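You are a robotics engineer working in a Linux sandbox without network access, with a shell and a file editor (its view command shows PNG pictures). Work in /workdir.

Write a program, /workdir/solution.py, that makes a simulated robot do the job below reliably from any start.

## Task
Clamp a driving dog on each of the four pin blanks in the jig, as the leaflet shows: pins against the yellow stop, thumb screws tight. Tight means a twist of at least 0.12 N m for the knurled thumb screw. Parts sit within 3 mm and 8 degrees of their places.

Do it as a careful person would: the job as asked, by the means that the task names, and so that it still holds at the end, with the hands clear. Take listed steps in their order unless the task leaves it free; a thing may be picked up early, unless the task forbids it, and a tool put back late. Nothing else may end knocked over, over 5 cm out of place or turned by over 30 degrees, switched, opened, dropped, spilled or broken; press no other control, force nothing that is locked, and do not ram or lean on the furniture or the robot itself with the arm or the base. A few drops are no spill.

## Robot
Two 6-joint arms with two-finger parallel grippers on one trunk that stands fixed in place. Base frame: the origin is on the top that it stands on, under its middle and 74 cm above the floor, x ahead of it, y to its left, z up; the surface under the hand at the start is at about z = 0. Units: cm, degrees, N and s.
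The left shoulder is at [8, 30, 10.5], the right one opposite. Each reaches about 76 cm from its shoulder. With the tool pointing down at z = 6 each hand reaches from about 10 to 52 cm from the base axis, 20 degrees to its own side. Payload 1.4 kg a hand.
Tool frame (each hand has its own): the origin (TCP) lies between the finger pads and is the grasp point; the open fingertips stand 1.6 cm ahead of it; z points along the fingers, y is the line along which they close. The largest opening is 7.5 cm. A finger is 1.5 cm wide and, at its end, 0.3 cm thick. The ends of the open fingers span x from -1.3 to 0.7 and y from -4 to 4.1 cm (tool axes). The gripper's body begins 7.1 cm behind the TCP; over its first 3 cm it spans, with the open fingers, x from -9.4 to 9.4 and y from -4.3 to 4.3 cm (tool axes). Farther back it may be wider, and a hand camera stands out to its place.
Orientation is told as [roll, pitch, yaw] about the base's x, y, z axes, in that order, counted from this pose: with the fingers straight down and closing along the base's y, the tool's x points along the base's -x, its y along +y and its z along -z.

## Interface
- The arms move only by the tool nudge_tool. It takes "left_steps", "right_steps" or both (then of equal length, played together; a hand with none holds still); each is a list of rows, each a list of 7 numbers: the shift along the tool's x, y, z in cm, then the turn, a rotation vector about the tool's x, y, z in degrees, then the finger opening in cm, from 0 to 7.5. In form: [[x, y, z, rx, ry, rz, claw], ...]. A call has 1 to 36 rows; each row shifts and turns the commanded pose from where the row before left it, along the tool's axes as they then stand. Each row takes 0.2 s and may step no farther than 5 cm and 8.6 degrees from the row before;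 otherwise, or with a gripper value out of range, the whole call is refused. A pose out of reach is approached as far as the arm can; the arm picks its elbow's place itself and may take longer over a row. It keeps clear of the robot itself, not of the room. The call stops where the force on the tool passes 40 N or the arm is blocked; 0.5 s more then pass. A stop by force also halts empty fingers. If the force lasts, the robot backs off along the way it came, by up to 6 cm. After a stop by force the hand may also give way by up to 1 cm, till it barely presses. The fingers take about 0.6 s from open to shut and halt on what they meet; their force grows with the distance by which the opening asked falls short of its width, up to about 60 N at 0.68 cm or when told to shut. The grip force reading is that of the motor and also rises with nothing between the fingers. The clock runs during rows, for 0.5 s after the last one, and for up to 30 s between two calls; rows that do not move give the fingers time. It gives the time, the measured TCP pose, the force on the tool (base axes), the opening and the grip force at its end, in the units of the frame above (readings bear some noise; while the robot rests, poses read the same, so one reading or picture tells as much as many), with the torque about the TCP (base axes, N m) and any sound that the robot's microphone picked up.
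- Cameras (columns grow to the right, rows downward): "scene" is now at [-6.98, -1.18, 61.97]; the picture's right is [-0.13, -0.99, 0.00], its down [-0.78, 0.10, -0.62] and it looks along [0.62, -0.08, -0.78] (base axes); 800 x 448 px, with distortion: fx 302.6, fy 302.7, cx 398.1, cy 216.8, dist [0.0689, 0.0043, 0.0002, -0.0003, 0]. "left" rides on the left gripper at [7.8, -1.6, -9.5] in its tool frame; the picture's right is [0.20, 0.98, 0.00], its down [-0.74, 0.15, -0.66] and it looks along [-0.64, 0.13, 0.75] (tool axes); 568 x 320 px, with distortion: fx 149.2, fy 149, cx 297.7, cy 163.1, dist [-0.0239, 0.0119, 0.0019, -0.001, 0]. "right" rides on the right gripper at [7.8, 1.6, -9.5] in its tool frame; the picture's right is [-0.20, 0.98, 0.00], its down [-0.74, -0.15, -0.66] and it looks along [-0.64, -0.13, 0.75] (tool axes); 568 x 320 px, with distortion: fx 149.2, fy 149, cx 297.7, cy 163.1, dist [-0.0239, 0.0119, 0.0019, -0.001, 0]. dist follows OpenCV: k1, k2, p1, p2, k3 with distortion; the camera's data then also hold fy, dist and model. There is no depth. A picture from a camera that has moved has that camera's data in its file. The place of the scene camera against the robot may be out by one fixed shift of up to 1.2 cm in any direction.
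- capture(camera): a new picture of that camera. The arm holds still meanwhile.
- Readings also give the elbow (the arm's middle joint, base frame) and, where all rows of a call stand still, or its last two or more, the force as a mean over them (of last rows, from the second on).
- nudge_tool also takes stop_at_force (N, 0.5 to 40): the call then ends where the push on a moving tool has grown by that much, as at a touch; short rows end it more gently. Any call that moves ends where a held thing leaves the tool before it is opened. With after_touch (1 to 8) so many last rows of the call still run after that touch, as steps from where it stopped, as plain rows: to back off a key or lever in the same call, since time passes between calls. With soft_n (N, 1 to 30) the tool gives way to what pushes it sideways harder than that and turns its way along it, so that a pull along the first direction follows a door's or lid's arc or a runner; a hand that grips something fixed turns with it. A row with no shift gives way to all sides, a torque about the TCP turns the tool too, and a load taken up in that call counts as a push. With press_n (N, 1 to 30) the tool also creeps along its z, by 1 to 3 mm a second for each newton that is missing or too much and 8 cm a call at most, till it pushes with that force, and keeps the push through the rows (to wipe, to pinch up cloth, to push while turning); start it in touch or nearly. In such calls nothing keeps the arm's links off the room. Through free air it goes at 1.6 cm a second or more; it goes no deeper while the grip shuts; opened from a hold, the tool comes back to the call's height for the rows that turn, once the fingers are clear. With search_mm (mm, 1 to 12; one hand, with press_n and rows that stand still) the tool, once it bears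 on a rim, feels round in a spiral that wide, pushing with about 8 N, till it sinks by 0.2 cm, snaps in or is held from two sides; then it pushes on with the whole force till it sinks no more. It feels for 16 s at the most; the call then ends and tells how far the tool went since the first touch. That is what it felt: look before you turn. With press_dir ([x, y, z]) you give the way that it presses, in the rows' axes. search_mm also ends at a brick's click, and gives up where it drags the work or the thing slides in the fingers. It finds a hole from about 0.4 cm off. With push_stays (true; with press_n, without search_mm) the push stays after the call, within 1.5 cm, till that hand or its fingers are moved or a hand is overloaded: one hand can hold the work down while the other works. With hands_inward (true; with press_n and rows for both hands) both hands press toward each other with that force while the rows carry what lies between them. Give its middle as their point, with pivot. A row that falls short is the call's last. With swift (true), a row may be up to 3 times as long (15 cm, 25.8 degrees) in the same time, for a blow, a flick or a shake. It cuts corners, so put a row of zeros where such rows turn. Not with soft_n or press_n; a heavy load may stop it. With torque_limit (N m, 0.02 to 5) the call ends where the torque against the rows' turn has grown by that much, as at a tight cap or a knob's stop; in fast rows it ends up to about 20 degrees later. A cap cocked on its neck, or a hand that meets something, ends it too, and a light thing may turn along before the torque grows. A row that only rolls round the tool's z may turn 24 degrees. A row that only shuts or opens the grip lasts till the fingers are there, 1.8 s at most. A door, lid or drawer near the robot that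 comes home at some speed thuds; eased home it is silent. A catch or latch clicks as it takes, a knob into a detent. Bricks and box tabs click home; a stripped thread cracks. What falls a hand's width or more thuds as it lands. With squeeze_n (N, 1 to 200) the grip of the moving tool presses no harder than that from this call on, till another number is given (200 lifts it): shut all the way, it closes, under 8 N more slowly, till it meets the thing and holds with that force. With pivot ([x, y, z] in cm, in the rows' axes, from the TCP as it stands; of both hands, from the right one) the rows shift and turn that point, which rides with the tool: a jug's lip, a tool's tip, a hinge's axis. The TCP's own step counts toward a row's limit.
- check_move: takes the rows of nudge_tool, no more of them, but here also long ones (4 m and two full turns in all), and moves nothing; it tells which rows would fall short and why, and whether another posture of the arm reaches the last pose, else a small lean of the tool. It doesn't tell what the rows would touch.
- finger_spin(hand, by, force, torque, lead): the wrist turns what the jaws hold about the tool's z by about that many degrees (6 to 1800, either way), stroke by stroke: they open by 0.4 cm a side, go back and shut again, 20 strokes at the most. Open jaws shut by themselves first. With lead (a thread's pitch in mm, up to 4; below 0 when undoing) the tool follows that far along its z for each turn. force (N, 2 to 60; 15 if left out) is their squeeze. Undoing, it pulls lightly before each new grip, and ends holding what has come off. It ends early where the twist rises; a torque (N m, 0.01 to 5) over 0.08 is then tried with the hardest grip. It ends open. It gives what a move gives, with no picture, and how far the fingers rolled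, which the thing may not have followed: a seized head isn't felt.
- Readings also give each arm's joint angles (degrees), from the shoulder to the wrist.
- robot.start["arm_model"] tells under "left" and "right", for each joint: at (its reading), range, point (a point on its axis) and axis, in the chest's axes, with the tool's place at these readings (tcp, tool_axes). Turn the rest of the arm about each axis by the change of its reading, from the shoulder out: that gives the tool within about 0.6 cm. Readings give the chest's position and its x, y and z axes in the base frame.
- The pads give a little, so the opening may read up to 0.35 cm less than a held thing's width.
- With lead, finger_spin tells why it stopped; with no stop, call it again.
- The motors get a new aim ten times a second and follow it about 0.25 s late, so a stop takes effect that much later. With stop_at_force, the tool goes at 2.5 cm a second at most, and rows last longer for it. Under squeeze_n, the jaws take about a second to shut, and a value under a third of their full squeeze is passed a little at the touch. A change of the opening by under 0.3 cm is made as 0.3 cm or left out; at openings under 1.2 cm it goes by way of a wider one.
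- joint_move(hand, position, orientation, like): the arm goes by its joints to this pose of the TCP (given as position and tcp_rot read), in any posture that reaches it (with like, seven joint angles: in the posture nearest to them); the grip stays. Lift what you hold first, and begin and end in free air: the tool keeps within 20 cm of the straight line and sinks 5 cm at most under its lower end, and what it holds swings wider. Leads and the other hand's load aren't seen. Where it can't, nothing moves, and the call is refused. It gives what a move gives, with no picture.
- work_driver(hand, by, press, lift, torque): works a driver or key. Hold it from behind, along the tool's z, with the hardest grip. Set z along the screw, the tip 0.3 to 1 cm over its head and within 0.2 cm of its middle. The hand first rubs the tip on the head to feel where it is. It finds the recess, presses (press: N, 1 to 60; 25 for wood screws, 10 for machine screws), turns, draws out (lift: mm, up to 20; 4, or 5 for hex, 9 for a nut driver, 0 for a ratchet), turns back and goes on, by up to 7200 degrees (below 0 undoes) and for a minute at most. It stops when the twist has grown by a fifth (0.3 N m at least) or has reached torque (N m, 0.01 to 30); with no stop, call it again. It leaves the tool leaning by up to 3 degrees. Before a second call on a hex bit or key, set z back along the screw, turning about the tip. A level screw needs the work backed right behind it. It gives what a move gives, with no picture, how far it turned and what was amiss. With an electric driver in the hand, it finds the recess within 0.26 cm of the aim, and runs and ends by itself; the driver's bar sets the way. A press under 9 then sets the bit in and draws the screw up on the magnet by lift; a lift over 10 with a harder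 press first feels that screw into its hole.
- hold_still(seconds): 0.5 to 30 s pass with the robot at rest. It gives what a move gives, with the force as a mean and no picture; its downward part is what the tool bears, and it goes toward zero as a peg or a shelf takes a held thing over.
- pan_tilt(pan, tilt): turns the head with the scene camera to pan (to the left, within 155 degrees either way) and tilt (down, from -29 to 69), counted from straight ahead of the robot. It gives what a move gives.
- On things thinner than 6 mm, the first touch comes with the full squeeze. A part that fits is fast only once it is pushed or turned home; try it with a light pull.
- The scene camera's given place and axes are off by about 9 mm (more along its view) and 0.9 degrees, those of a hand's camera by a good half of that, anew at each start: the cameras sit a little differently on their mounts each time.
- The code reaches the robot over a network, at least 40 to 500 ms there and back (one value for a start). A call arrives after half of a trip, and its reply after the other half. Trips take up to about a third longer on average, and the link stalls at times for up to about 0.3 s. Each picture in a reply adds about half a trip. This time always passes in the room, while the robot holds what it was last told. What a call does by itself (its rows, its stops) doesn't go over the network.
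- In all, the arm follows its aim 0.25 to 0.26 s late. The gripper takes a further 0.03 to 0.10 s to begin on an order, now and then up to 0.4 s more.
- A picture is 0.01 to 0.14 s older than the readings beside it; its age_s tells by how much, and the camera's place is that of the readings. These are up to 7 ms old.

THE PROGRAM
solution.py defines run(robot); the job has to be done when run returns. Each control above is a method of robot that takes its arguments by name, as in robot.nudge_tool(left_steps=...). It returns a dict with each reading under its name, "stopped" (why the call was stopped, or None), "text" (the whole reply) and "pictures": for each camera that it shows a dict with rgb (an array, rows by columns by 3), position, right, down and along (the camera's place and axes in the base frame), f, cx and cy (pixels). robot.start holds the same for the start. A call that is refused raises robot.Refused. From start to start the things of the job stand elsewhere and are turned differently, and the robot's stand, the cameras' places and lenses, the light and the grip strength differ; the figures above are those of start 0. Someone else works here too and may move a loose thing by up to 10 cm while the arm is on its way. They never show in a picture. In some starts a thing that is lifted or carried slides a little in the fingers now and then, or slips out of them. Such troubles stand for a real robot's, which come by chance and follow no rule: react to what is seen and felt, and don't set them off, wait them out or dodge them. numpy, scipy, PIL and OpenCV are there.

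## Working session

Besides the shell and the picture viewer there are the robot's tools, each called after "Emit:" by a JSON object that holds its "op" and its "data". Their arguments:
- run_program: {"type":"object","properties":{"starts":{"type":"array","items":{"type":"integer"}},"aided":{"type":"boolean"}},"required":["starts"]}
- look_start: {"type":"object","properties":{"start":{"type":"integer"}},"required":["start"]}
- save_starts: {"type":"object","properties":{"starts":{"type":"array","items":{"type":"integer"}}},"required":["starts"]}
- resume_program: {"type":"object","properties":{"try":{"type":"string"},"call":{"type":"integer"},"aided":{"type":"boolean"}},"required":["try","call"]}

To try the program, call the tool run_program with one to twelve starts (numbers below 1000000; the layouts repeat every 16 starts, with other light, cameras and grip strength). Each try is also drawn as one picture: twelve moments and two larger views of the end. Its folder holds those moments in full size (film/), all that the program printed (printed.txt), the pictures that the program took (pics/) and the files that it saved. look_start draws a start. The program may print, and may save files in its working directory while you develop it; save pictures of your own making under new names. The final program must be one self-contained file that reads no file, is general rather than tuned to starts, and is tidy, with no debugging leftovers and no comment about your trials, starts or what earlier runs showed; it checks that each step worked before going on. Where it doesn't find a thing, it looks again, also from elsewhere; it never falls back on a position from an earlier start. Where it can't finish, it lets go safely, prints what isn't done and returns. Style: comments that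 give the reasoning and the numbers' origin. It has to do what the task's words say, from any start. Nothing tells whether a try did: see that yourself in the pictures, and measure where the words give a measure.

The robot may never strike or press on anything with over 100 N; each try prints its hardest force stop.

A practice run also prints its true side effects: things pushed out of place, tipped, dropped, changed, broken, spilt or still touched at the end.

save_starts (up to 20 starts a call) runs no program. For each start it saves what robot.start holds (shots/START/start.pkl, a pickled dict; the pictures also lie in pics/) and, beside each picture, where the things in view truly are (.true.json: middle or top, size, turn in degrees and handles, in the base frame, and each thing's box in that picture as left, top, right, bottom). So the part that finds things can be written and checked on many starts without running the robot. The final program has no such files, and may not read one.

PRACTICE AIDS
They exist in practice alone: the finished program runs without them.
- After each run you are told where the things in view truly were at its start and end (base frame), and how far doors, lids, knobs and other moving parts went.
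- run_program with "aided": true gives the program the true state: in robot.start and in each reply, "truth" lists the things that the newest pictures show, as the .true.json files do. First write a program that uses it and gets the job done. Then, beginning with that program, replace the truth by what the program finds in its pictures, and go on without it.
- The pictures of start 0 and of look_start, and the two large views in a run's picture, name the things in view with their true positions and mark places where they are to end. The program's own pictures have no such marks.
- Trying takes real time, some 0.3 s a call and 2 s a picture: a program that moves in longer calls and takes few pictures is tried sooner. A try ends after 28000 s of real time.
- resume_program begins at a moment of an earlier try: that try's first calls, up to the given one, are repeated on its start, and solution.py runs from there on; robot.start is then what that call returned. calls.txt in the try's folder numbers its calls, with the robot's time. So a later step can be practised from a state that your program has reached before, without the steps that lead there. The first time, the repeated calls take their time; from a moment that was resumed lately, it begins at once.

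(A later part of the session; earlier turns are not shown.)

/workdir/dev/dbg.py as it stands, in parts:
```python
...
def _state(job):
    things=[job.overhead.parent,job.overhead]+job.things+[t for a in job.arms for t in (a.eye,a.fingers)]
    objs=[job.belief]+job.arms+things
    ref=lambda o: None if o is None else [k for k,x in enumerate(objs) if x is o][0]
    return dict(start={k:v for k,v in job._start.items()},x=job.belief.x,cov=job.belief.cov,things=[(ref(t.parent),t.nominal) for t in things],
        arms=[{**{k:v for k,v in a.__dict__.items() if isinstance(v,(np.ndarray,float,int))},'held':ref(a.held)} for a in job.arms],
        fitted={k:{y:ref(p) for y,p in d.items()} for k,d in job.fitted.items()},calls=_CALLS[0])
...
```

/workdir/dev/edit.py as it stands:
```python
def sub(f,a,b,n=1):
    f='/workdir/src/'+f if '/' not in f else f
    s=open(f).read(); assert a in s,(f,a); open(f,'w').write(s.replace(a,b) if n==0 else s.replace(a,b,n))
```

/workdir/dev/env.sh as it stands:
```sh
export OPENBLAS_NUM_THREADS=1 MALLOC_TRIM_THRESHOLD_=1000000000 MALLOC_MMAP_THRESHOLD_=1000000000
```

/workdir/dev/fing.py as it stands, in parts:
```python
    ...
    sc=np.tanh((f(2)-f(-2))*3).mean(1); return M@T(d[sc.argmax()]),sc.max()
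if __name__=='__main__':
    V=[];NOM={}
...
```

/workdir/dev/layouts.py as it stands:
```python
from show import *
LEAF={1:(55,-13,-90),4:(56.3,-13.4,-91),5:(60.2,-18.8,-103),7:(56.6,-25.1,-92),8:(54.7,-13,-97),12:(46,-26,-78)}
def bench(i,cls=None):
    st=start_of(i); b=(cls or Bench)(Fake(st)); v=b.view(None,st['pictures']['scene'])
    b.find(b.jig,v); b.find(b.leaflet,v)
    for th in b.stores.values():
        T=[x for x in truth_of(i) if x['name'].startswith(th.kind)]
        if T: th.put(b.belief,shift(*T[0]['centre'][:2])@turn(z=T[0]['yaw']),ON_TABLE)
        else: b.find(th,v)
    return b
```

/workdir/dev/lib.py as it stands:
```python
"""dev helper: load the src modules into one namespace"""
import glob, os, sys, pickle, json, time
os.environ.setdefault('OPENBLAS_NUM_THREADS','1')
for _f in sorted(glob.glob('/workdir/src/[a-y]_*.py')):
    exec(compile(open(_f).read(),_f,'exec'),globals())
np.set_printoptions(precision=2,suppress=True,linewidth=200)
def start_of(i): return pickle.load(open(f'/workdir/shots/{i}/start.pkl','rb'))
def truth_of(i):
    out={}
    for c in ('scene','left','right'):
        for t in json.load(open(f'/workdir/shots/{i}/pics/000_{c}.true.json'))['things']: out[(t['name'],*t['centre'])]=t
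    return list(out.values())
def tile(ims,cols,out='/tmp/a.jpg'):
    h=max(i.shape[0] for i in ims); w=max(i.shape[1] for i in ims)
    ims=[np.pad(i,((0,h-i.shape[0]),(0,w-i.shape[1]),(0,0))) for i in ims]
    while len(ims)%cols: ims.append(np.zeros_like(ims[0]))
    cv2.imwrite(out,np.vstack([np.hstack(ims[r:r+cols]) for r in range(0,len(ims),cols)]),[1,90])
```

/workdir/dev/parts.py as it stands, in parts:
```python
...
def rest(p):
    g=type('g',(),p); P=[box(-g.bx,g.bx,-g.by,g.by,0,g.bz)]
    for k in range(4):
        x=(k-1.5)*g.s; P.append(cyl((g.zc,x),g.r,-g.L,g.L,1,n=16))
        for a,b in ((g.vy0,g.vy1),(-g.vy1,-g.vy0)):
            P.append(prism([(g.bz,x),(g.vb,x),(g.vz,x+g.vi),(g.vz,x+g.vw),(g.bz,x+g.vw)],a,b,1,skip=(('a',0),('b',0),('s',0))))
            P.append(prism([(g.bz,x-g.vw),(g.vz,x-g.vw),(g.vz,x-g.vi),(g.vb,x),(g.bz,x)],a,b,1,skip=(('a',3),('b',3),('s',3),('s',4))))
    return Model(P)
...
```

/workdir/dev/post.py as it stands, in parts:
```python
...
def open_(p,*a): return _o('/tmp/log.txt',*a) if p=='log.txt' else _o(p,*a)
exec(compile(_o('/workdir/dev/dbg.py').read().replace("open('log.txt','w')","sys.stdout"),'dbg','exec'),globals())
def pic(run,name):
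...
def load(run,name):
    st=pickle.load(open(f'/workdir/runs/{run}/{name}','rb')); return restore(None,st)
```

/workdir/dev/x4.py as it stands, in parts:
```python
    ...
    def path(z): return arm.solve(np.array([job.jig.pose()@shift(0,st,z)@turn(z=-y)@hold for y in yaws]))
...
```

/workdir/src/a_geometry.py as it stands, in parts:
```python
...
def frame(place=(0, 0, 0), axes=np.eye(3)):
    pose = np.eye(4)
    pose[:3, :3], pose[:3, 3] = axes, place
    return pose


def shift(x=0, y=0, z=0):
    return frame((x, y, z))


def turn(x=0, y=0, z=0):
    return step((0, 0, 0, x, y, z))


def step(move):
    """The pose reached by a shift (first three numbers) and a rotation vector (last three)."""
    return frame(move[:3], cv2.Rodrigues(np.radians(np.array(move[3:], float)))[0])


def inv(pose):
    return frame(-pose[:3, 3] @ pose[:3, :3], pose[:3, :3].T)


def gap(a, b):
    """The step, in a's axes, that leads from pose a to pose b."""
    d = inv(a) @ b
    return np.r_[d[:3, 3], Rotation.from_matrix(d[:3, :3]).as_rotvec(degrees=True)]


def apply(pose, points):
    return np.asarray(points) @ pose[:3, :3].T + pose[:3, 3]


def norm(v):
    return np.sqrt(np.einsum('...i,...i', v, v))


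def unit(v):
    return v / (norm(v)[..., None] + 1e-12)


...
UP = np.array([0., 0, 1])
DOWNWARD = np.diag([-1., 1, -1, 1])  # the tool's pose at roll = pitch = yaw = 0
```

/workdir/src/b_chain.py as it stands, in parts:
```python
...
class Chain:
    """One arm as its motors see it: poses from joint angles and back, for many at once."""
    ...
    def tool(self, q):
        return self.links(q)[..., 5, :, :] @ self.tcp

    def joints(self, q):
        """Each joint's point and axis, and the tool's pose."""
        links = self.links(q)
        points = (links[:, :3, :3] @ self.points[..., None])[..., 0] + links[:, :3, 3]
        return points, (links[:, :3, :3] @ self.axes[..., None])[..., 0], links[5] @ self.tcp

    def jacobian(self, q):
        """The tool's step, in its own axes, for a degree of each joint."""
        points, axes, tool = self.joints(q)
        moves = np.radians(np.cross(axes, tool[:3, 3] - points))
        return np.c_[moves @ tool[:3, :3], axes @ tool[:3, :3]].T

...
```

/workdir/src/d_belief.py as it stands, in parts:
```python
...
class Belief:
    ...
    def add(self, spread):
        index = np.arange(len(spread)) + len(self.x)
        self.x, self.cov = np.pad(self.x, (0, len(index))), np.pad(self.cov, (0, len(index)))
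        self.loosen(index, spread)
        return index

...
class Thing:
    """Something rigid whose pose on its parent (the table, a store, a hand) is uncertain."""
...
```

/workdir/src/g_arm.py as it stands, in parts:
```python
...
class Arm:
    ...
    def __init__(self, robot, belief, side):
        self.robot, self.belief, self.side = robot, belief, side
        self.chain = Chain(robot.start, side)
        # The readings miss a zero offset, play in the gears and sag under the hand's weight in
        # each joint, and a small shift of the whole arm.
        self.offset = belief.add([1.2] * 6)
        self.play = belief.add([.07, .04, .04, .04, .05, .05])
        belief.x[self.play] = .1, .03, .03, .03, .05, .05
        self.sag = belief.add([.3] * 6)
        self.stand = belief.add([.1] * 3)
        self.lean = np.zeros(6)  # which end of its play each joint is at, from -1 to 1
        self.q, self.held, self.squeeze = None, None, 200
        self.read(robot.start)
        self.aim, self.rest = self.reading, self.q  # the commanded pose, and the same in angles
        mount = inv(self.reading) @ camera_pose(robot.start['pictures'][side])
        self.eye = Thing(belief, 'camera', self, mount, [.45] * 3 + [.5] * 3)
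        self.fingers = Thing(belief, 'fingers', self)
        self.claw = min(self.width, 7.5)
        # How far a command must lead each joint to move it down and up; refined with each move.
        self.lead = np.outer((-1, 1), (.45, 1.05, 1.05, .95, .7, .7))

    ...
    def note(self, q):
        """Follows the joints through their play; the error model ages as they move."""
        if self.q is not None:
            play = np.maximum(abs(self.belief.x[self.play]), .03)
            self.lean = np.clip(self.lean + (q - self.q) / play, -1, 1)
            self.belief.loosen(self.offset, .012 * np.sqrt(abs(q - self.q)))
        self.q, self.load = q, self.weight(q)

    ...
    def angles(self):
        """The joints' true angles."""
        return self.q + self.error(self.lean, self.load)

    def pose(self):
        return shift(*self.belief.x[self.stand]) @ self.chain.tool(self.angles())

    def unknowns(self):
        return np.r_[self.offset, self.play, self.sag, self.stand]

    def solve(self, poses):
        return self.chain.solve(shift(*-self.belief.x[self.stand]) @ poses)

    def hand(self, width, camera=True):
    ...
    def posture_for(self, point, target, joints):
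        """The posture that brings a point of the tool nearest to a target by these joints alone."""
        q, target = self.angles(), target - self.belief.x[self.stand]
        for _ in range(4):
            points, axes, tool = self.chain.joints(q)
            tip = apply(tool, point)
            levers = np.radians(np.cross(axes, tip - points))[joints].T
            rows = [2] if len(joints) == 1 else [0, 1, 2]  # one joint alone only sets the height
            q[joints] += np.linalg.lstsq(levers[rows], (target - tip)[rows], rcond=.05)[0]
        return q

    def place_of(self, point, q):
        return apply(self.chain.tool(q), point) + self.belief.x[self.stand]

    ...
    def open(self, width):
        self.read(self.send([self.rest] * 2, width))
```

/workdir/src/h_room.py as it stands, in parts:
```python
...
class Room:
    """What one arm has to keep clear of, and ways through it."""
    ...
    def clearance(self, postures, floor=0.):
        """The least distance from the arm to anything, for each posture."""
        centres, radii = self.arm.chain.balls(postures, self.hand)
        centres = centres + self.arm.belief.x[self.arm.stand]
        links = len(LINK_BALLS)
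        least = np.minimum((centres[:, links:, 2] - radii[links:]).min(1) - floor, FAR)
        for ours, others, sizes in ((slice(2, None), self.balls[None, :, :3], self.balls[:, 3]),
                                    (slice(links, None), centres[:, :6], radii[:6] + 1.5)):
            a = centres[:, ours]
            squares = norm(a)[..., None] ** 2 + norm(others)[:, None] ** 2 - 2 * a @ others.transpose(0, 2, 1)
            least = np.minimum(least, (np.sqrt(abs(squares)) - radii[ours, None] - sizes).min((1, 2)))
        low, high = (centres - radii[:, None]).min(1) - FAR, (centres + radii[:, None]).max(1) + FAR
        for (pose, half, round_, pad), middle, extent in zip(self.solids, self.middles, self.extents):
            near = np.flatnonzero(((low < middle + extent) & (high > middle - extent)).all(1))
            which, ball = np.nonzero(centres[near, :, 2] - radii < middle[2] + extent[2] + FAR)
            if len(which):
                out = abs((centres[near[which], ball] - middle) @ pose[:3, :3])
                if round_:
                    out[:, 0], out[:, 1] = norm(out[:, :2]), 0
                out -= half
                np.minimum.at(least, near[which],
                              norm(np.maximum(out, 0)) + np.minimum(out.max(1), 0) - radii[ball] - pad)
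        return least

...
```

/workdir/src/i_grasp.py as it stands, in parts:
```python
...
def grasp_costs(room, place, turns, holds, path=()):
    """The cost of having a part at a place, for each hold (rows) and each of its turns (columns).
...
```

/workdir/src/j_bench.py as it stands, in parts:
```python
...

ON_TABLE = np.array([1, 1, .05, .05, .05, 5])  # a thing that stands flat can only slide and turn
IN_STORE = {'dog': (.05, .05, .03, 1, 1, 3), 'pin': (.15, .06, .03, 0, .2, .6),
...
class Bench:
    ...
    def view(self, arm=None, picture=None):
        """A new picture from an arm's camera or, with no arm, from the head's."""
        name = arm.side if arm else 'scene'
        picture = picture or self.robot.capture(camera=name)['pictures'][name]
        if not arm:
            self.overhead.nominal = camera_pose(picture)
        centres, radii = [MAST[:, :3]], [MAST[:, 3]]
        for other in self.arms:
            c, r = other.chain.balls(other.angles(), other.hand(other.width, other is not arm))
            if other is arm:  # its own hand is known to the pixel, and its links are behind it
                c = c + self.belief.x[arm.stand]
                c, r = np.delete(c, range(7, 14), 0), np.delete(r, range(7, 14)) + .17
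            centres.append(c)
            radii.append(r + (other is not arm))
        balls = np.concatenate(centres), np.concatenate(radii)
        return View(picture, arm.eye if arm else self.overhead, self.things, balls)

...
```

Emit:
{"op": "run_program", "data": {"starts": [4,5,7]}}

```text
start 4: the program ran to its end; ended at 267 s after 179 calls; force stops 0; side effects: none; picture: runs/019_start4/film.png
truly, at the start (base frame, cm): tailed driving dog middle [33.3, -41.8, 3.7], turned -67.0 degrees; plain pin blank middle [31.5, 31.6, 2.6], turned -73.0 degrees; tailed driving dog middle [35.8, -47.7, 3.7], turned -67.0 degrees; plain pin blank middle [32.8, 27.6, 2.6], turned -73.0 degrees; tailed driving dog middle [39.2, -39.4, 3.7], turned -67.0 degrees; plain pin blank middle [34.0, 23.6, 2.6], turned -73.0 degrees; tailed driving dog middle [41.7, -45.3, 3.7], turned -67.0 degrees; plain pin blank middle [35.2, 19.6, 2.6], turned -73.0 degrees; knurled thumb screw middle [19.1, -38.8, 1.8], turned -80.0 degrees; knurled thumb screw middle [20.0, -43.9, 1.8], turned -80.0 degrees; knurled thumb screw middle [24.2, -37.9, 1.8], turned -80.0 degrees; knurled thumb screw middle [25.1, -43.0, 1.8], turned -80.0 degrees; pin rest middle [33.4, 25.6, 1.4], turned -73.0 degrees; screw block middle [22.1, -40.9, 0.9], turned -80.0 degrees; dog block middle [37.5, -43.5, 1.4], turned -67.0 degrees; brown crate middle [67.0, 35.5, 5.2], turned -87.0 degrees
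truly, at the end (base frame, cm): plain pin blank middle [31.5, 31.6, 2.6], turned -73.0 degrees; plain pin blank middle [32.8, 27.6, 2.6], turned -73.0 degrees; tailed driving dog middle [39.2, -39.4, 3.7], turned -67.0 degrees; plain pin blank middle [34.0, 23.6, 2.6], turned -73.0 degrees; tailed driving dog middle [41.7, -45.3, 3.7], turned -67.0 degrees; plain pin blank middle [35.2, 19.6, 2.6], turned -73.0 degrees; knurled thumb screw middle [19.1, -38.8, 1.8], turned -80.0 degrees; knurled thumb screw middle [20.0, -43.9, 1.8], turned -80.0 degrees; knurled thumb screw middle [24.2, -37.9, 1.8], turned -80.0 degrees; knurled thumb screw middle [25.1, -43.0, 1.8], turned -80.0 degrees; leaflet middle [56.3, -13.4, 13.3], turned -91.0 degrees; pin rest middle [33.4, 25.6, 1.4], turned -73.0 degrees; screw block middle [22.1, -40.9, 0.9], turned -80.0 degrees; dog block middle [37.5, -43.5, 1.4], turned -67.0 degrees
calls 179 views 91 real 185 cpu 40

start 5: the program ran to its end; ended at 235 s after 179 calls; force stops 0; side effects: none; picture: runs/019_start5/film.png
truly, at the start (base frame, cm): tailed driving dog middle [33.0, -37.4, 3.7], turned -95.0 degrees; plain pin blank middle [33.8, 30.2, 2.6], turned -82.0 degrees; tailed driving dog middle [32.5, -43.8, 3.7], turned -95.0 degrees; plain pin blank middle [34.4, 26.0, 2.6], turned -82.0 degrees; tailed driving dog middle [39.4, -38.0, 3.7], turned -95.0 degrees; plain pin blank middle [34.9, 21.8, 2.6], turned -82.0 degrees; tailed driving dog middle [38.9, -44.3, 3.7], turned -95.0 degrees; plain pin blank middle [35.5, 17.7, 2.6], turned -82.0 degrees; knurled thumb screw middle [18.5, -41.2, 1.8], turned -73.0 degrees; knurled thumb screw middle [20.0, -46.2, 1.8], turned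 -73.0 degrees; knurled thumb screw middle [23.5, -39.8, 1.8], turned -73.0 degrees; knurled thumb screw middle [25.0, -44.7, 1.8], turned -73.0 degrees; pin rest middle [34.7, 23.9, 1.4], turned -82.0 degrees; screw block middle [21.8, -43.0, 0.9], turned -73.0 degrees; dog block middle [36.0, -40.9, 1.4], turned -95.0 degrees; brown crate middle [67.0, 35.5, 5.2], turned -87.0 degrees
truly, at the end (base frame, cm): tailed driving dog middle [33.0, -37.4, 3.7], turned -95.0 degrees; plain pin blank middle [33.8, 30.2, 2.6], turned -82.0 degrees; tailed driving dog middle [32.5, -43.8, 3.7], turned -95.0 degrees; plain pin blank middle [34.4, 26.0, 2.6], turned -82.0 degrees; tailed driving dog middle [39.4, -38.0, 3.7], turned -95.0 degrees; plain pin blank middle [34.9, 21.8, 2.6], turned -82.0 degrees; tailed driving dog middle [38.9, -44.3, 3.7], turned -95.0 degrees; plain pin blank middle [35.5, 17.7, 2.6], turned -82.0 degrees; knurled thumb screw middle [18.5, -41.2, 1.8], turned -73.0 degrees; knurled thumb screw middle [20.0, -46.2, 1.8], turned -73.0 degrees; knurled thumb screw middle [23.5, -39.8, 1.8], turned -73.0 degrees; knurled thumb screw middle [25.0, -44.7, 1.8], turned -73.0 degrees; screw block middle [21.8, -43.0, 0.9], turned -73.0 degrees; dog block middle [36.0, -40.9, 1.4], turned -95.0 degrees; leaflet middle [60.2, -18.8, 13.3], turned -103.0 degrees; pin rest middle [34.7, 23.9, 1.4], turned -82.0 degrees
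calls 179 views 91 real 173 cpu 38

start 7: the program ran to its end; ended at 208 s after 179 calls; force stops 0; side effects: none; picture: runs/019_start7/film.png
truly, at the start (base frame, cm): tailed driving dog middle [33.4, -40.0, 3.7], turned -75.0 degrees; plain pin blank middle [35.0, 27.9, 2.6], turned -123.0 degrees; tailed driving dog middle [35.0, -46.2, 3.7], turned -75.0 degrees; plain pin blank middle [32.7, 24.4, 2.6], turned -123.0 degrees; tailed driving dog middle [39.6, -38.4, 3.7], turned -75.0 degrees; plain pin blank middle [30.5, 20.8, 2.6], turned -123.0 degrees; tailed driving dog middle [41.2, -44.6, 3.7], turned -75.0 degrees; plain pin blank middle [28.2, 17.3, 2.6], turned -123.0 degrees; knurled thumb screw middle [15.6, -40.5, 1.8], turned -73.0 degrees; knurled thumb screw middle [17.0, -45.4, 1.8], turned -73.0 degrees; knurled thumb screw middle [20.5, -39.0, 1.8], turned -73.0 degrees; knurled thumb screw middle [22.0, -44.0, 1.8], turned -73.0 degrees; pin rest middle [31.6, 22.6, 1.4], turned -123.0 degrees; screw block middle [18.8, -42.2, 0.9], turned -73.0 degrees; dog block middle [37.3, -42.3, 1.4], turned -75.0 degrees; brown crate middle [67.0, 35.5, 5.2], turned -87.0 degrees
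truly, at the end (base frame, cm): tailed driving dog middle [33.4, -40.0, 3.7], turned -75.0 degrees; plain pin blank middle [35.0, 27.9, 2.6], turned -123.0 degrees; plain pin blank middle [32.7, 24.4, 2.6], turned -123.0 degrees; plain pin blank middle [30.5, 20.8, 2.6], turned -123.0 degrees; tailed driving dog middle [41.2, -44.6, 3.7], turned -75.0 degrees; plain pin blank middle [28.2, 17.3, 2.6], turned -123.0 degrees; knurled thumb screw middle [15.6, -40.5, 1.8], turned -73.0 degrees; knurled thumb screw middle [17.0, -45.4, 1.8], turned -73.0 degrees; knurled thumb screw middle [20.5, -39.0, 1.8], turned -73.0 degrees; knurled thumb screw middle [22.0, -44.0, 1.8], turned -73.0 degrees; leaflet middle [56.6, -25.1, 13.3], turned -92.0 degrees; pin rest middle [31.6, 22.6, 1.4], turned -123.0 degrees; dog block middle [37.3, -42.3, 1.4], turned -75.0 degrees; screw block middle [18.8, -42.2, 0.9], turned -73.0 degrees
calls 179 views 91 real 167 cpu 37
```

```bash
cd /workdir && . dev/env.sh && cd dev && cat > cal.py <<'E'
from lib import *
from scipy.optimize import least_squares
def data(run,side):
    R=pickle.load(open(f'/workdir/runs/{run}/rec.pkl','rb')); D=[]; q=None; way=np.zeros(6); cmd=None; hist=[]
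    for r in R:
        if r[1]!=side: continue
        if r[0]=='send':
            C=r[2]; cmd=C[-1]
            hist+=[c for c in C[:-3]] if len(C)>4 else []
        if r[0]=='read':
            if q is not None:
                for h in hist[-2:-1]:
                    d=r[2]-h; big=abs(d)>2.5; way=np.where(big,np.sign(d),way)
                    q=np.where(big,h,q)
                d=r[2]-q; way=np.clip(way+d/.12,-1,1)
            q=r[2]; hist=[]
        if r[0]=='fit' and r[2]=='jig' and cmd is not None: D.append((q.copy(),way.copy(),cmd-q,r[3]@step(np.linalg.solve(r[4]+1e-3*np.eye(6),r[5])),r[4],r[6],r[7]))
    return D
def fit(run,side,terms,show=False):
    st=start_of(int(run.split('start')[1])); C=Chain(st,side); D=data(run,side)
    Q,W,T=(np.array([d[k] for d in D]) for k in range(3))
    def weight(q):
        p,a,t=C.joints(q); return (np.cross(apply(t,(-4,0,-10))-p,-UP)*a).sum(1)/30
    G=np.array([weight(q) for q in Q])
    Qr=np.radians(Q-Q.mean(0))
    F={'off':np.ones_like(Q),'play':-W,'sag':G,'torque':T,'gain':Qr,'sq':Qr**2,'sgn':np.tanh(G*30)}
    for n in (1,2,3,4,5,6,8): F[f's{n}'],F[f'c{n}']=np.sin(n*Qr),np.cos(n*Qr)
    names=[t for t in terms if t in F]; geo='geo' in terms
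    L=[np.linalg.cholesky(np.linalg.inv(np.linalg.inv(d[4]+1e-3*np.eye(6))+np.diag(np.repeat((.015,.04),3)**2))).T for d in D]
    def res(x,raw=False):
        E=sum(F[n]*x[12+6*k:18+6*k] for k,n in enumerate(names))
        links=None
        if geo:
            g=x[12+6*len(names):].reshape(5,6); import copy; C2=copy.copy(C)
            C2.points=C.points+np.r_[np.zeros((1,3)),g[:,:3]]; C2.axes=unit(C.axes+np.radians(np.r_[np.zeros((1,3)),g[:,3:]]))
        P=(C2 if geo else C).tool(Q+E)@D[-1][5]@step(x[:6]); J=D[-1][6]@step(x[6:12])
        r=np.array([gap(d[3],inv(p)@J) for d,p in zip(D,P)])
        if raw: return r,P,J,E
        return np.r_[np.concatenate([l@v for l,v in zip(L,r)]),x[:6]/.3,x[6:12]/(2,2,.1,.2,.2,3),x[12:12+6*len(names)]/2,x[12+6*len(names):]/.3]
    x=least_squares(res,np.zeros(12+6*len(names)+30*geo),max_nfev=8).x
    r,P,J,E=res(x,True)
    e=np.array([np.linalg.solve(C.jacobian(q),gap(p@inv(D[-1][5]@step(x[:6])),J@inv(d[3])@inv(D[-1][5]@step(x[:6])))) for q,p,d in zip(Q,P,D)])
    print(run,side,'+'.join(terms),'chi2/view %.1f'%((res(x)**2).sum()/len(D)),'joint rms',e.std(0),'step rms',np.array([(e[k]-e[k-1]) for k in range(len(e)) if k%4]).std(0))
    if show:
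        for k,n in enumerate(names): print('    ',n,x[12+6*k:18+6*k])
        if geo: print(x[12+6*len(names):].reshape(5,6))
        print('     jig',J[2,3].round(2),J[:2,2]*57.3)
    return Q,e,W,T,G
if __name__=='__main__':
  for run in ('019_start4','019_start5'):
    for side in ('left','right'):
        for terms in (['off'],['off','play','sag'],['off','play','sag','torque'],['off','play','sag','gain'],['off','play','sag','geo'],['off','play','sag','gain','sq']):
            fit(run,side,terms,show=terms[-1]=='gain')
E
python cal.py
```

```text
019_start4 left off chi2/view 70.3 joint rms [0.17 0.25 0.42 0.33 0.16 0.13] step rms [0.17 0.06 0.11 0.09 0.07 0.07]
019_start4 left off+play+sag chi2/view 13.1 joint rms [0.08 0.23 0.4  0.29 0.11 0.07] step rms [0.06 0.05 0.1  0.08 0.07 0.04]
019_start4 left off+play+sag+torque chi2/view 12.2 joint rms [0.08 0.23 0.41 0.3  0.11 0.07] step rms [0.05 0.05 0.1  0.08 0.06 0.05]
019_start4 left off+play+sag+gain chi2/view 12.6 joint rms [0.08 0.19 0.34 0.25 0.12 0.07] step rms [0.06 0.05 0.1  0.08 0.06 0.04]
     off [-0.86 -0.43  1.26  1.78  1.09  1.65]
     play [ 0.13  0.04 -0.01  0.01  0.02  0.06]
     sag [ 0.    0.64 -0.49  0.96  4.34  1.53]
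     gain [-0.23 -0.24 -0.01 -0.02  0.49 -0.04]
     jig -0.07 [1.01 0.41]
019_start4 left off+play+sag+geo chi2/view 11.2 joint rms [0.07 0.14 0.24 0.18 0.11 0.06] step rms [0.06 0.05 0.1  0.08 0.07 0.04]
019_start4 left off+play+sag+gain+sq chi2/view 11.0 joint rms [0.08 0.15 0.26 0.2  0.13 0.08] step rms [0.06 0.05 0.1  0.08 0.06 0.04]
019_start4 right off chi2/view 29.7 joint rms [0.22 0.27 0.19 0.22 0.21 0.21] step rms [0.16 0.09 0.08 0.06 0.06 0.07]
019_start4 right off+play+sag chi2/view 12.3 joint rms [0.12 0.22 0.15 0.14 0.13 0.14] step rms [0.07 0.08 0.08 0.06 0.06 0.07]
019_start4 right off+play+sag+torque chi2/view 11.8 joint rms [0.12 0.22 0.15 0.13 0.13 0.13] step rms [0.07 0.08 0.08 0.06 0.05 0.07]
019_start4 right off+play+sag+gain chi2/view 11.7 joint rms [0.12 0.23 0.17 0.16 0.13 0.14] step rms [0.07 0.08 0.08 0.06 0.06 0.07]
     off [ 0.07  0.74 -0.85 -0.42 -0.72  0.7 ]
     play [0.11 0.03 0.01 0.02 0.02 0.03]
     sag [-0.    0.02 -0.05  0.71  2.35 -1.41]
     gain [ 0.06  0.13 -0.14 -0.5   0.15 -0.03]
     jig -0.18 [ 0.89 -0.11]
019_start4 right off+play+sag+geo chi2/view 9.5 joint rms [0.09 0.22 0.15 0.13 0.1  0.11] step rms [0.07 0.08 0.08 0.06 0.06 0.07]
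019_start4 right off+play+sag+gain+sq chi2/view 10.8 joint rms [0.12 0.21 0.17 0.15 0.14 0.15] step rms [0.07 0.08 0.09 0.06 0.06 0.07]
019_start5 left off chi2/view 90.4 joint rms [0.16 0.24 0.41 0.3  0.18 0.14] step rms [0.17 0.06 0.11 0.09 0.07 0.07]
019_start5 left off+play+sag chi2/view 14.4 joint rms [0.07 0.15 0.25 0.18 0.15 0.06] step rms [0.05 0.06 0.1  0.08 0.06 0.05]
019_start5 left off+play+sag+torque chi2/view 12.4 joint rms [0.07 0.16 0.27 0.19 0.15 0.05] step rms [0.04 0.06 0.1  0.08 0.06 0.05]
019_start5 left off+play+sag+gain chi2/view 13.5 joint rms [0.08 0.12 0.2  0.14 0.15 0.05] step rms [0.05 0.06 0.1  0.08 0.06 0.05]
     off [-0.07 -0.66  0.81  0.83  0.16  0.15]
     play [0.14 0.03 0.02 0.02 0.06 0.04]
     sag [ 0.    0.92 -1.08  1.73 -2.02 -0.59]
     gain [ 0.11 -0.34  0.13 -0.04 -0.6  -0.04]
     jig 0.23 [0.75 0.63]
019_start5 left off+play+sag+geo chi2/view 13.0 joint rms [0.07 0.15 0.25 0.19 0.13 0.06] step rms [0.05 0.06 0.1  0.07 0.06 0.05]
019_start5 left off+play+sag+gain+sq chi2/view 13.0 joint rms [0.08 0.11 0.2  0.15 0.15 0.06] step rms [0.05 0.06 0.1  0.08 0.06 0.05]
019_start5 right off chi2/view 40.6 joint rms [0.26 0.18 0.21 0.21 0.28 0.25] step rms [0.18 0.08 0.07 0.07 0.09 0.09]
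019_start5 right off+play+sag chi2/view 16.7 joint rms [0.18 0.17 0.18 0.15 0.21 0.16] step rms [0.1  0.08 0.07 0.07 0.05 0.07]
019_start5 right off+play+sag+torque chi2/view 16.1 joint rms [0.17 0.18 0.18 0.15 0.21 0.16] step rms [0.1  0.09 0.07 0.07 0.05 0.07]
019_start5 right off+play+sag+gain chi2/view 14.4 joint rms [0.15 0.21 0.21 0.18 0.19 0.16] step rms [0.1  0.08 0.07 0.07 0.06 0.07]
     off [-0.19  1.48 -0.64  1.51 -0.7   0.83]
     play [0.14 0.02 0.   0.01 0.03 0.04]
     sag [ 0.   -0.69  0.66  0.23  0.23  0.04]
     gain [ 0.2   0.84 -0.15 -0.42 -0.31 -0.05]
     jig -0.39 [ 1.47 -0.22]
019_start5 right off+play+sag+geo chi2/view 11.9 joint rms [0.12 0.13 0.14 0.11 0.13 0.12] step rms [0.1  0.08 0.07 0.07 0.06 0.07]
019_start5 right off+play+sag+gain+sq chi2/view 13.1 joint rms [0.15 0.17 0.18 0.15 0.19 0.15] step rms [0.1  0.08 0.07 0.07 0.05 0.07]
```

```bash
cd /workdir && . dev/env.sh && cd dev && cat > /tmp/t.py <<'E'
import sys; sys.path.insert(0,'/workdir/dev')
from cal import *
for run in ('019_start4','019_start5','019_start7'):
    for side in ('left','right'):
        D=data(run,side); print(run,side,D[0][6][:3,2]*57.3,D[-1][6][:3,2]*57.3,D[-1][6][:3,3])
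        C=Chain(start_of(int(run.split('start')[1])),side)
        if run.endswith('4'): print(C.points,C.axes*57.3,C.tcp, start_of(4)['chest axes'])
E
python /tmp/t.py
```

```text
019_start4 left [-0.   -0.02 57.3 ] [ 0.01 -0.01 57.3 ] [ 35.88 -16.1    0.1 ]
[[ 6.03 30.    6.42]
 [ 8.03 30.   10.51]
 [ 8.02 30.   36.91]
 [32.53 30.   42.92]
 [39.94 30.   46.86]
 [43.46 30.   42.91]] [[  0.    0.  -57.3]
 [ -0.   57.3   0. ]
 [ -0.   57.3  -0. ]
 [ -0.   57.3  -0. ]
 [ -0.   -0.   57.3]
 [-57.3  -0.   -0. ]] [[ 0.   -0.    1.   56.57]
 [-0.    1.    0.   30.  ]
 [-1.   -0.    0.   38.51]
 [ 0.    0.    0.    1.  ]] [[1.0, 0.0, 0.0], [0.0, 1.0, 0.0], [0.0, 0.0, 1.0]]
019_start4 right [-0.03  0.01 57.3 ] [-0.   -0.03 57.3 ] [ 36.07 -16.5    0.1 ]
[[  6.03 -30.     6.42]
 [  8.03 -30.    10.51]
 [  8.03 -30.    36.92]
 [ 32.53 -30.    42.92]
 [ 39.93 -30.01  46.87]
 [ 43.46 -30.    42.92]] [[  0.     0.    57.3 ]
 [  0.    57.3    0.  ]
 [  0.    57.3   -0.  ]
 [  0.    57.3    0.  ]
 [ -0.01   0.   -57.3 ]
 [ 57.3    0.    -0.01]] [[ -0.     0.     1.    56.57]
 [ -0.     1.    -0.   -29.99]
 [ -1.    -0.    -0.    38.51]
 [  0.     0.     0.     1.  ]] [[1.0, 0.0, 0.0], [0.0, 1.0, 0.0], [0.0, 0.0, 1.0]]
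019_start5 left [ 0.06 -0.03 57.3 ] [ 0.09 -0.01 57.3 ] [ 35.19 -16.94   0.09]
019_start5 right [-0.02  0.   57.3 ] [ 0.06 -0.04 57.3 ] [ 35.15 -16.75   0.08]
019_start7 left [ 0.   -0.01 57.3 ] [ 0.01 -0.01 57.3 ] [ 35.21 -16.36   0.1 ]
019_start7 right [-0.03  0.02 57.3 ] [ 0.01 -0.02 57.3 ] [ 35.54 -16.97   0.1 ]
```

```bash
cd /workdir && . dev/env.sh && cd dev && sed -i 's|x\[6:12\]/(2,2,.1,.2,.2,3)|x[6:12]/(2,2,.5,TILT,TILT,3)|' cal.py && cat > /tmp/t.py <<'E'
import sys; sys.path.insert(0,'/workdir/dev')
import cal
from cal import *
for run in ('019_start4','019_start5','019_start7'):
    for side in ('left','right'):
        cal.TILT=.01; fit(run,side,['off','play','sag'])
        cal.TILT=2; fit(run,side,['off','play','sag'],True)
        cal.TILT=.01; fit(run,side,['off','play','sag','s1','c1'])
        cal.TILT=2; fit(run,side,['off','play','sag','geo'])
E
python /tmp/t.py | cut -c1-150
```

```text
019_start4 left off+play+sag chi2/view 26.1 joint rms [0.07 0.29 0.5  0.37 0.12 0.19] step rms [0.06 0.05 0.1  0.09 0.08 0.04]
019_start4 left off+play+sag chi2/view 12.0 joint rms [0.08 0.22 0.37 0.28 0.12 0.08] step rms [0.06 0.05 0.1  0.08 0.07 0.04]
     off [-0.83  0.67  1.01  1.77  1.34  1.7 ]
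     play [ 0.13  0.04 -0.    0.01  0.01  0.06]
     sag [ 0.    0.41 -0.19  1.14  2.58  6.03]
     jig -0.9 [ 1.5  -0.29]
019_start4 left off+play+sag+s1+c1 chi2/view 17.6 joint rms [0.08 0.25 0.43 0.31 0.16 0.15] step rms [0.06 0.05 0.1  0.09 0.08 0.04]
019_start4 left off+play+sag+geo chi2/view 10.4 joint rms [0.07 0.14 0.23 0.18 0.11 0.07] step rms [0.06 0.05 0.1  0.08 0.06 0.04]
019_start4 right off+play+sag chi2/view 25.2 joint rms [0.24 0.28 0.14 0.12 0.29 0.21] step rms [0.07 0.08 0.09 0.06 0.06 0.06]
019_start4 right off+play+sag chi2/view 11.4 joint rms [0.1  0.22 0.16 0.15 0.11 0.13] step rms [0.07 0.08 0.08 0.06 0.05 0.07]
     off [ 0.11  0.67 -0.64 -0.78 -0.72  0.74]
     play [0.1  0.03 0.01 0.02 0.02 0.03]
     sag [ 0.    0.33 -0.05  1.71  1.95 -0.37]
     jig -0.38 [ 1.   -0.07]
019_start4 right off+play+sag+s1+c1 chi2/view 18.0 joint rms [0.23 0.24 0.2  0.18 0.27 0.23] step rms [0.07 0.08 0.09 0.06 0.06 0.07]
019_start4 right off+play+sag+geo chi2/view 8.9 joint rms [0.08 0.23 0.15 0.14 0.09 0.11] step rms [0.07 0.08 0.08 0.06 0.06 0.07]
019_start5 left off+play+sag chi2/view 33.9 joint rms [0.11 0.26 0.42 0.28 0.21 0.18] step rms [0.05 0.07 0.1  0.08 0.06 0.05]
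019_start5 left off+play+sag chi2/view 13.9 joint rms [0.07 0.15 0.25 0.18 0.15 0.06] step rms [0.05 0.06 0.1  0.08 0.06 0.05]
     off [-0.15  0.28 -0.58  1.    0.06  0.19]
     play [0.15 0.03 0.02 0.02 0.06 0.05]
     sag [0.   0.25 0.35 0.56 1.47 1.04]
     jig 0.24 [0.76 0.68]
019_start5 left off+play+sag+s1+c1 chi2/view 25.5 joint rms [0.12 0.14 0.25 0.18 0.25 0.15] step rms [0.05 0.06 0.1  0.07 0.06 0.05]
019_start5 left off+play+sag+geo chi2/view 12.4 joint rms [0.07 0.15 0.26 0.2  0.13 0.06] step rms [0.05 0.06 0.1  0.07 0.06 0.05]
019_start5 right off+play+sag chi2/view 42.5 joint rms [0.32 0.36 0.27 0.2  0.43 0.28] step rms [0.1  0.09 0.06 0.08 0.06 0.07]
019_start5 right off+play+sag chi2/view 14.9 joint rms [0.13 0.16 0.17 0.14 0.16 0.12] step rms [0.1  0.08 0.07 0.07 0.05 0.07]
     off [-0.08  0.97  0.09  1.08 -0.76  0.95]
     play [ 0.13  0.02 -0.    0.01  0.04  0.03]
     sag [0.   0.34 0.02 1.49 1.91 3.5 ]
     jig -0.59 [ 1.68 -0.22]
019_start5 right off+play+sag+s1+c1 chi2/view 28.9 joint rms [0.3  0.26 0.25 0.22 0.42 0.34] step rms [0.1  0.09 0.07 0.07 0.06 0.07]
019_start5 right off+play+sag+geo chi2/view 10.2 joint rms [0.09 0.13 0.14 0.12 0.09 0.1 ] step rms [0.1  0.08 0.07 0.07 0.06 0.07]
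019_start7 left off+play+sag chi2/view 26.0 joint rms [0.07 0.26 0.45 0.31 0.11 0.09] step rms [0.07 0.11 0.29 0.13 0.06 0.05]
019_start7 left off+play+sag chi2/view 25.2 joint rms [0.07 0.24 0.45 0.3  0.11 0.07] step rms [0.07 0.12 0.29 0.13 0.06 0.05]
     off [-0.63 -0.04 -0.21  3.93  0.46 -2.52]
     play [0.13 0.03 0.01 0.01 0.06 0.05]
     sag [ 0.    0.31 -0.32  1.11  1.77  4.74]
     jig 0.33 [0.25 0.13]
019_start7 left off+play+sag+s1+c1 chi2/view 23.4 joint rms [0.07 0.23 0.41 0.29 0.12 0.09] step rms [0.07 0.11 0.27 0.12 0.06 0.05]
019_start7 left off+play+sag+geo chi2/view 21.5 joint rms [0.07 0.23 0.43 0.29 0.11 0.06] step rms [0.07 0.12 0.29 0.14 0.06 0.05]
019_start7 right off+play+sag chi2/view 24.2 joint rms [0.23 0.27 0.16 0.13 0.29 0.18] step rms [0.05 0.04 0.05 0.04 0.04 0.05]
019_start7 right off+play+sag chi2/view 7.5 joint rms [0.07 0.19 0.16 0.12 0.09 0.08] step rms [0.05 0.04 0.04 0.04 0.04 0.05]
     off [-0.28  0.43  0.4   0.05 -0.78  1.58]
     play [0.15 0.03 0.   0.02 0.04 0.03]
     sag [ 0.    0.25 -0.28  1.85  1.83  2.96]
     jig -0.39 [ 1.01 -0.1 ]
019_start7 right off+play+sag+s1+c1 chi2/view 15.7 joint rms [0.23 0.25 0.23 0.2  0.29 0.23] step rms [0.05 0.04 0.05 0.05 0.04 0.05]
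019_start7 right off+play+sag+geo chi2/view 6.5 joint rms [0.06 0.19 0.15 0.13 0.07 0.06] step rms [0.05 0.04 0.04 0.04 0.04 0.06]
```

```bash
cd /workdir && . dev/env.sh && cd dev && python - <<'E'
from edit import sub
f='g_arm.py'
sub(f,'''each joint, and a small shift of the whole arm.''','''each joint, and a small shift and tilt of the whole arm. The sizes were measured by
        # looking at the jig from many postures.''')
sub(f,'''        self.play = belief.add([.07, .04, .04, .04, .05, .05])
        belief.x[self.play] = .1, .03, .03, .03, .05, .05
        self.sag = belief.add([.3] * 6)
        self.stand = belief.add([.1] * 3)
''','''        self.play = belief.add([.03, .02, .02, .02, .03, .03])
        self.sag = belief.add([0, .3, .4, .7, 1, 2])
        belief.x[self.play], belief.x[self.sag] = (.13, .03, .01, .02, .04, .04), (0, .3, 0, 1.3, 1.9, 2.5)
        self.stand = Thing(belief, 'stand', belief, frame(self.chain.base), (.2, .2, .2, .7, .9, 0))
''')
sub(f,".012 * np.sqrt(abs(q - self.q))",".025 * np.sqrt(abs(q - self.q))")
sub(f,'''    def pose(self):
        return shift(*self.belief.x[self.stand]) @ self.chain.tool(self.angles())

    def unknowns(self):
        return np.r_[self.offset, self.play, self.sag, self.stand]

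    def solve(self, poses):
        return self.chain.solve(shift(*-self.belief.x[self.stand]) @ poses)
''','''    def footing(self):
        """What turns poses that the chain gives into true ones."""
        return self.stand.pose() @ frame(-self.chain.base)

    def pose(self):
        return self.footing() @ self.chain.tool(self.angles())

    def unknowns(self):
        return np.r_[self.offset, self.play, self.sag, self.stand.index]

    def solve(self, poses):
        return self.chain.solve(inv(self.footing()) @ poses)

    def balls(self, postures, hand):
        centres, radii = self.chain.balls(postures, hand)
        return apply(self.footing(), centres), radii
''')
sub(f,"q, target = self.angles(), target - self.belief.x[self.stand]","q, target = self.angles(), apply(inv(self.footing()), target)")
sub(f,"return apply(self.chain.tool(q), point) + self.belief.x[self.stand]","return apply(self.footing() @ self.chain.tool(q), point)")
sub('h_room.py',"other.chain.balls(","other.balls(")
sub('h_room.py','''        centres, radii = self.arm.chain.balls(postures, self.hand)
        centres = centres + self.arm.belief.x[self.arm.stand]
''','''        centres, radii = self.arm.balls(postures, self.hand)
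''')
sub('j_bench.py',"other.chain.balls(","other.balls(")
sub('j_bench.py',"                c = c + self.belief.x[arm.stand]\n","")
sub('j_bench.py',"[1, 1, .05, .05, .05, 5]","[1, 1, .03, .05, .05, 5]")
sub('/workdir/dev/dbg.py',"for t in (a.eye,a.fingers)]","for t in (a.eye,a.fingers,a.stand)]",0)
E
cat > /tmp/t.py <<'E'
import sys; sys.path.insert(0,'/workdir/dev')
from layouts import *
for i in (0,2,14,15):
    b=bench(i); a=b.arms[0]; rest=b.stores['pin']; P0=rest.pose()
    pins=sorted(b.parts['pin'],key=lambda p:norm(p.pose()[:3,3]-a.chain.base))
    print(i,'jig',b.jig.pose()[:2,3],'rest',P0[:2,3],[round(norm((p.pose()[:3,3]-a.chain.base)[:2]),1) for p in pins])
    turns=[(turn(z=yaw)@turn(x=roll),0) for yaw in (0,180) for roll in range(-70,71,7)]
    G=[(al,le,d) for al in (-6.3,-2.4,-1.2,0,1.2,2.4,6.3) for le in range(-70,71,7) for d in (1.1,)]
    holds=np.array([shift(al)@DOWNWARD@turn(y=le)@shift(.1,0,-d) for al,le,d in G])
    u=unit((a.chain.base-P0[:3,3])*(1,1,0))
    for k,p in enumerate(pins):
        out=[]
        for d in (0,2,4,6,8):
            rest.nominal=frame(u*d)@P0
            c=grasp_costs(Room(b,a,2.3,pins[:k+1],True),p.pose(),turns,holds,[2*UP])
            mid=np.array([abs(g[0])<3 for g in G])
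            out.append(f'd{d}: {np.isfinite(c[mid]).sum()}/{np.isfinite(c[~mid]).sum()}')
        print('   ',k,*out)
E
python /tmp/t.py
```

```text
0 jig [43.39 -4.68] rest [74.2  6.7] [np.float64(68.3), np.float64(70.8), np.float64(73.4), np.float64(76.2)]
    0 d0: 34/24 d2: 48/30 d4: 60/33 d6: 63/36 d8: 58/45
    1 d0: 17/22 d2: 34/26 d4: 48/32 d6: 67/38 d8: 80/43
    2 d0: 0/18 d2: 12/23 d4: 27/27 d6: 47/32 d8: 62/38
    3 d0: 0/14 d2: 0/18 d4: 6/22 d6: 22/28 d8: 41/34
2 jig [43.99 -4.81] rest [74.5  3.5] [np.float64(69.8), np.float64(72.2), np.float64(74.8), np.float64(77.5)]
    0 d0: 25/16 d2: 30/17 d4: 42/21 d6: 51/22 d8: 44/26
    1 d0: 6/14 d2: 19/21 d4: 30/23 d6: 45/29 d8: 55/34
    2 d0: 0/15 d2: 1/18 d4: 14/23 d6: 30/27 d8: 48/34
    3 d0: 0/11 d2: 0/14 d4: 0/18 d6: 10/22 d8: 29/27
14 jig [41.91 -5.99] rest [73.8 11.1] [np.float64(65.3), np.float64(68.7), np.float64(72.1), np.float64(75.6)]
    0 d0: 117/67 d2: 119/76 d4: 148/89 d6: 157/99 d8: 170/103
    1 d0: 45/54 d2: 66/61 d4: 86/68 d6: 107/78 d8: 126/92
    2 d0: 11/37 d2: 26/46 d4: 49/53 d6: 69/62 d8: 92/68
    3 d0: 0/21 d2: 2/31 d4: 14/41 d6: 34/48 d8: 57/56
15 jig [41.68 -5.55] rest [74.9 13.6] [np.float64(64.5), np.float64(68.7), np.float64(72.9), np.float64(77.1)]
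    0 d0: 379/81 d2: 418/91 d4: 458/98 d6: 512/106 d8: 529/113
    1 d0: 82/38 d2: 122/52 d4: 176/60 d6: 202/73 d8: 261/81
    2 d0: 17/10 d2: 43/19 d4: 56/32 d6: 108/49 d8: 157/57
    3 d0: 0/0 d2: 0/3 d4: 15/9 d6: 40/18 d8: 53/31
```

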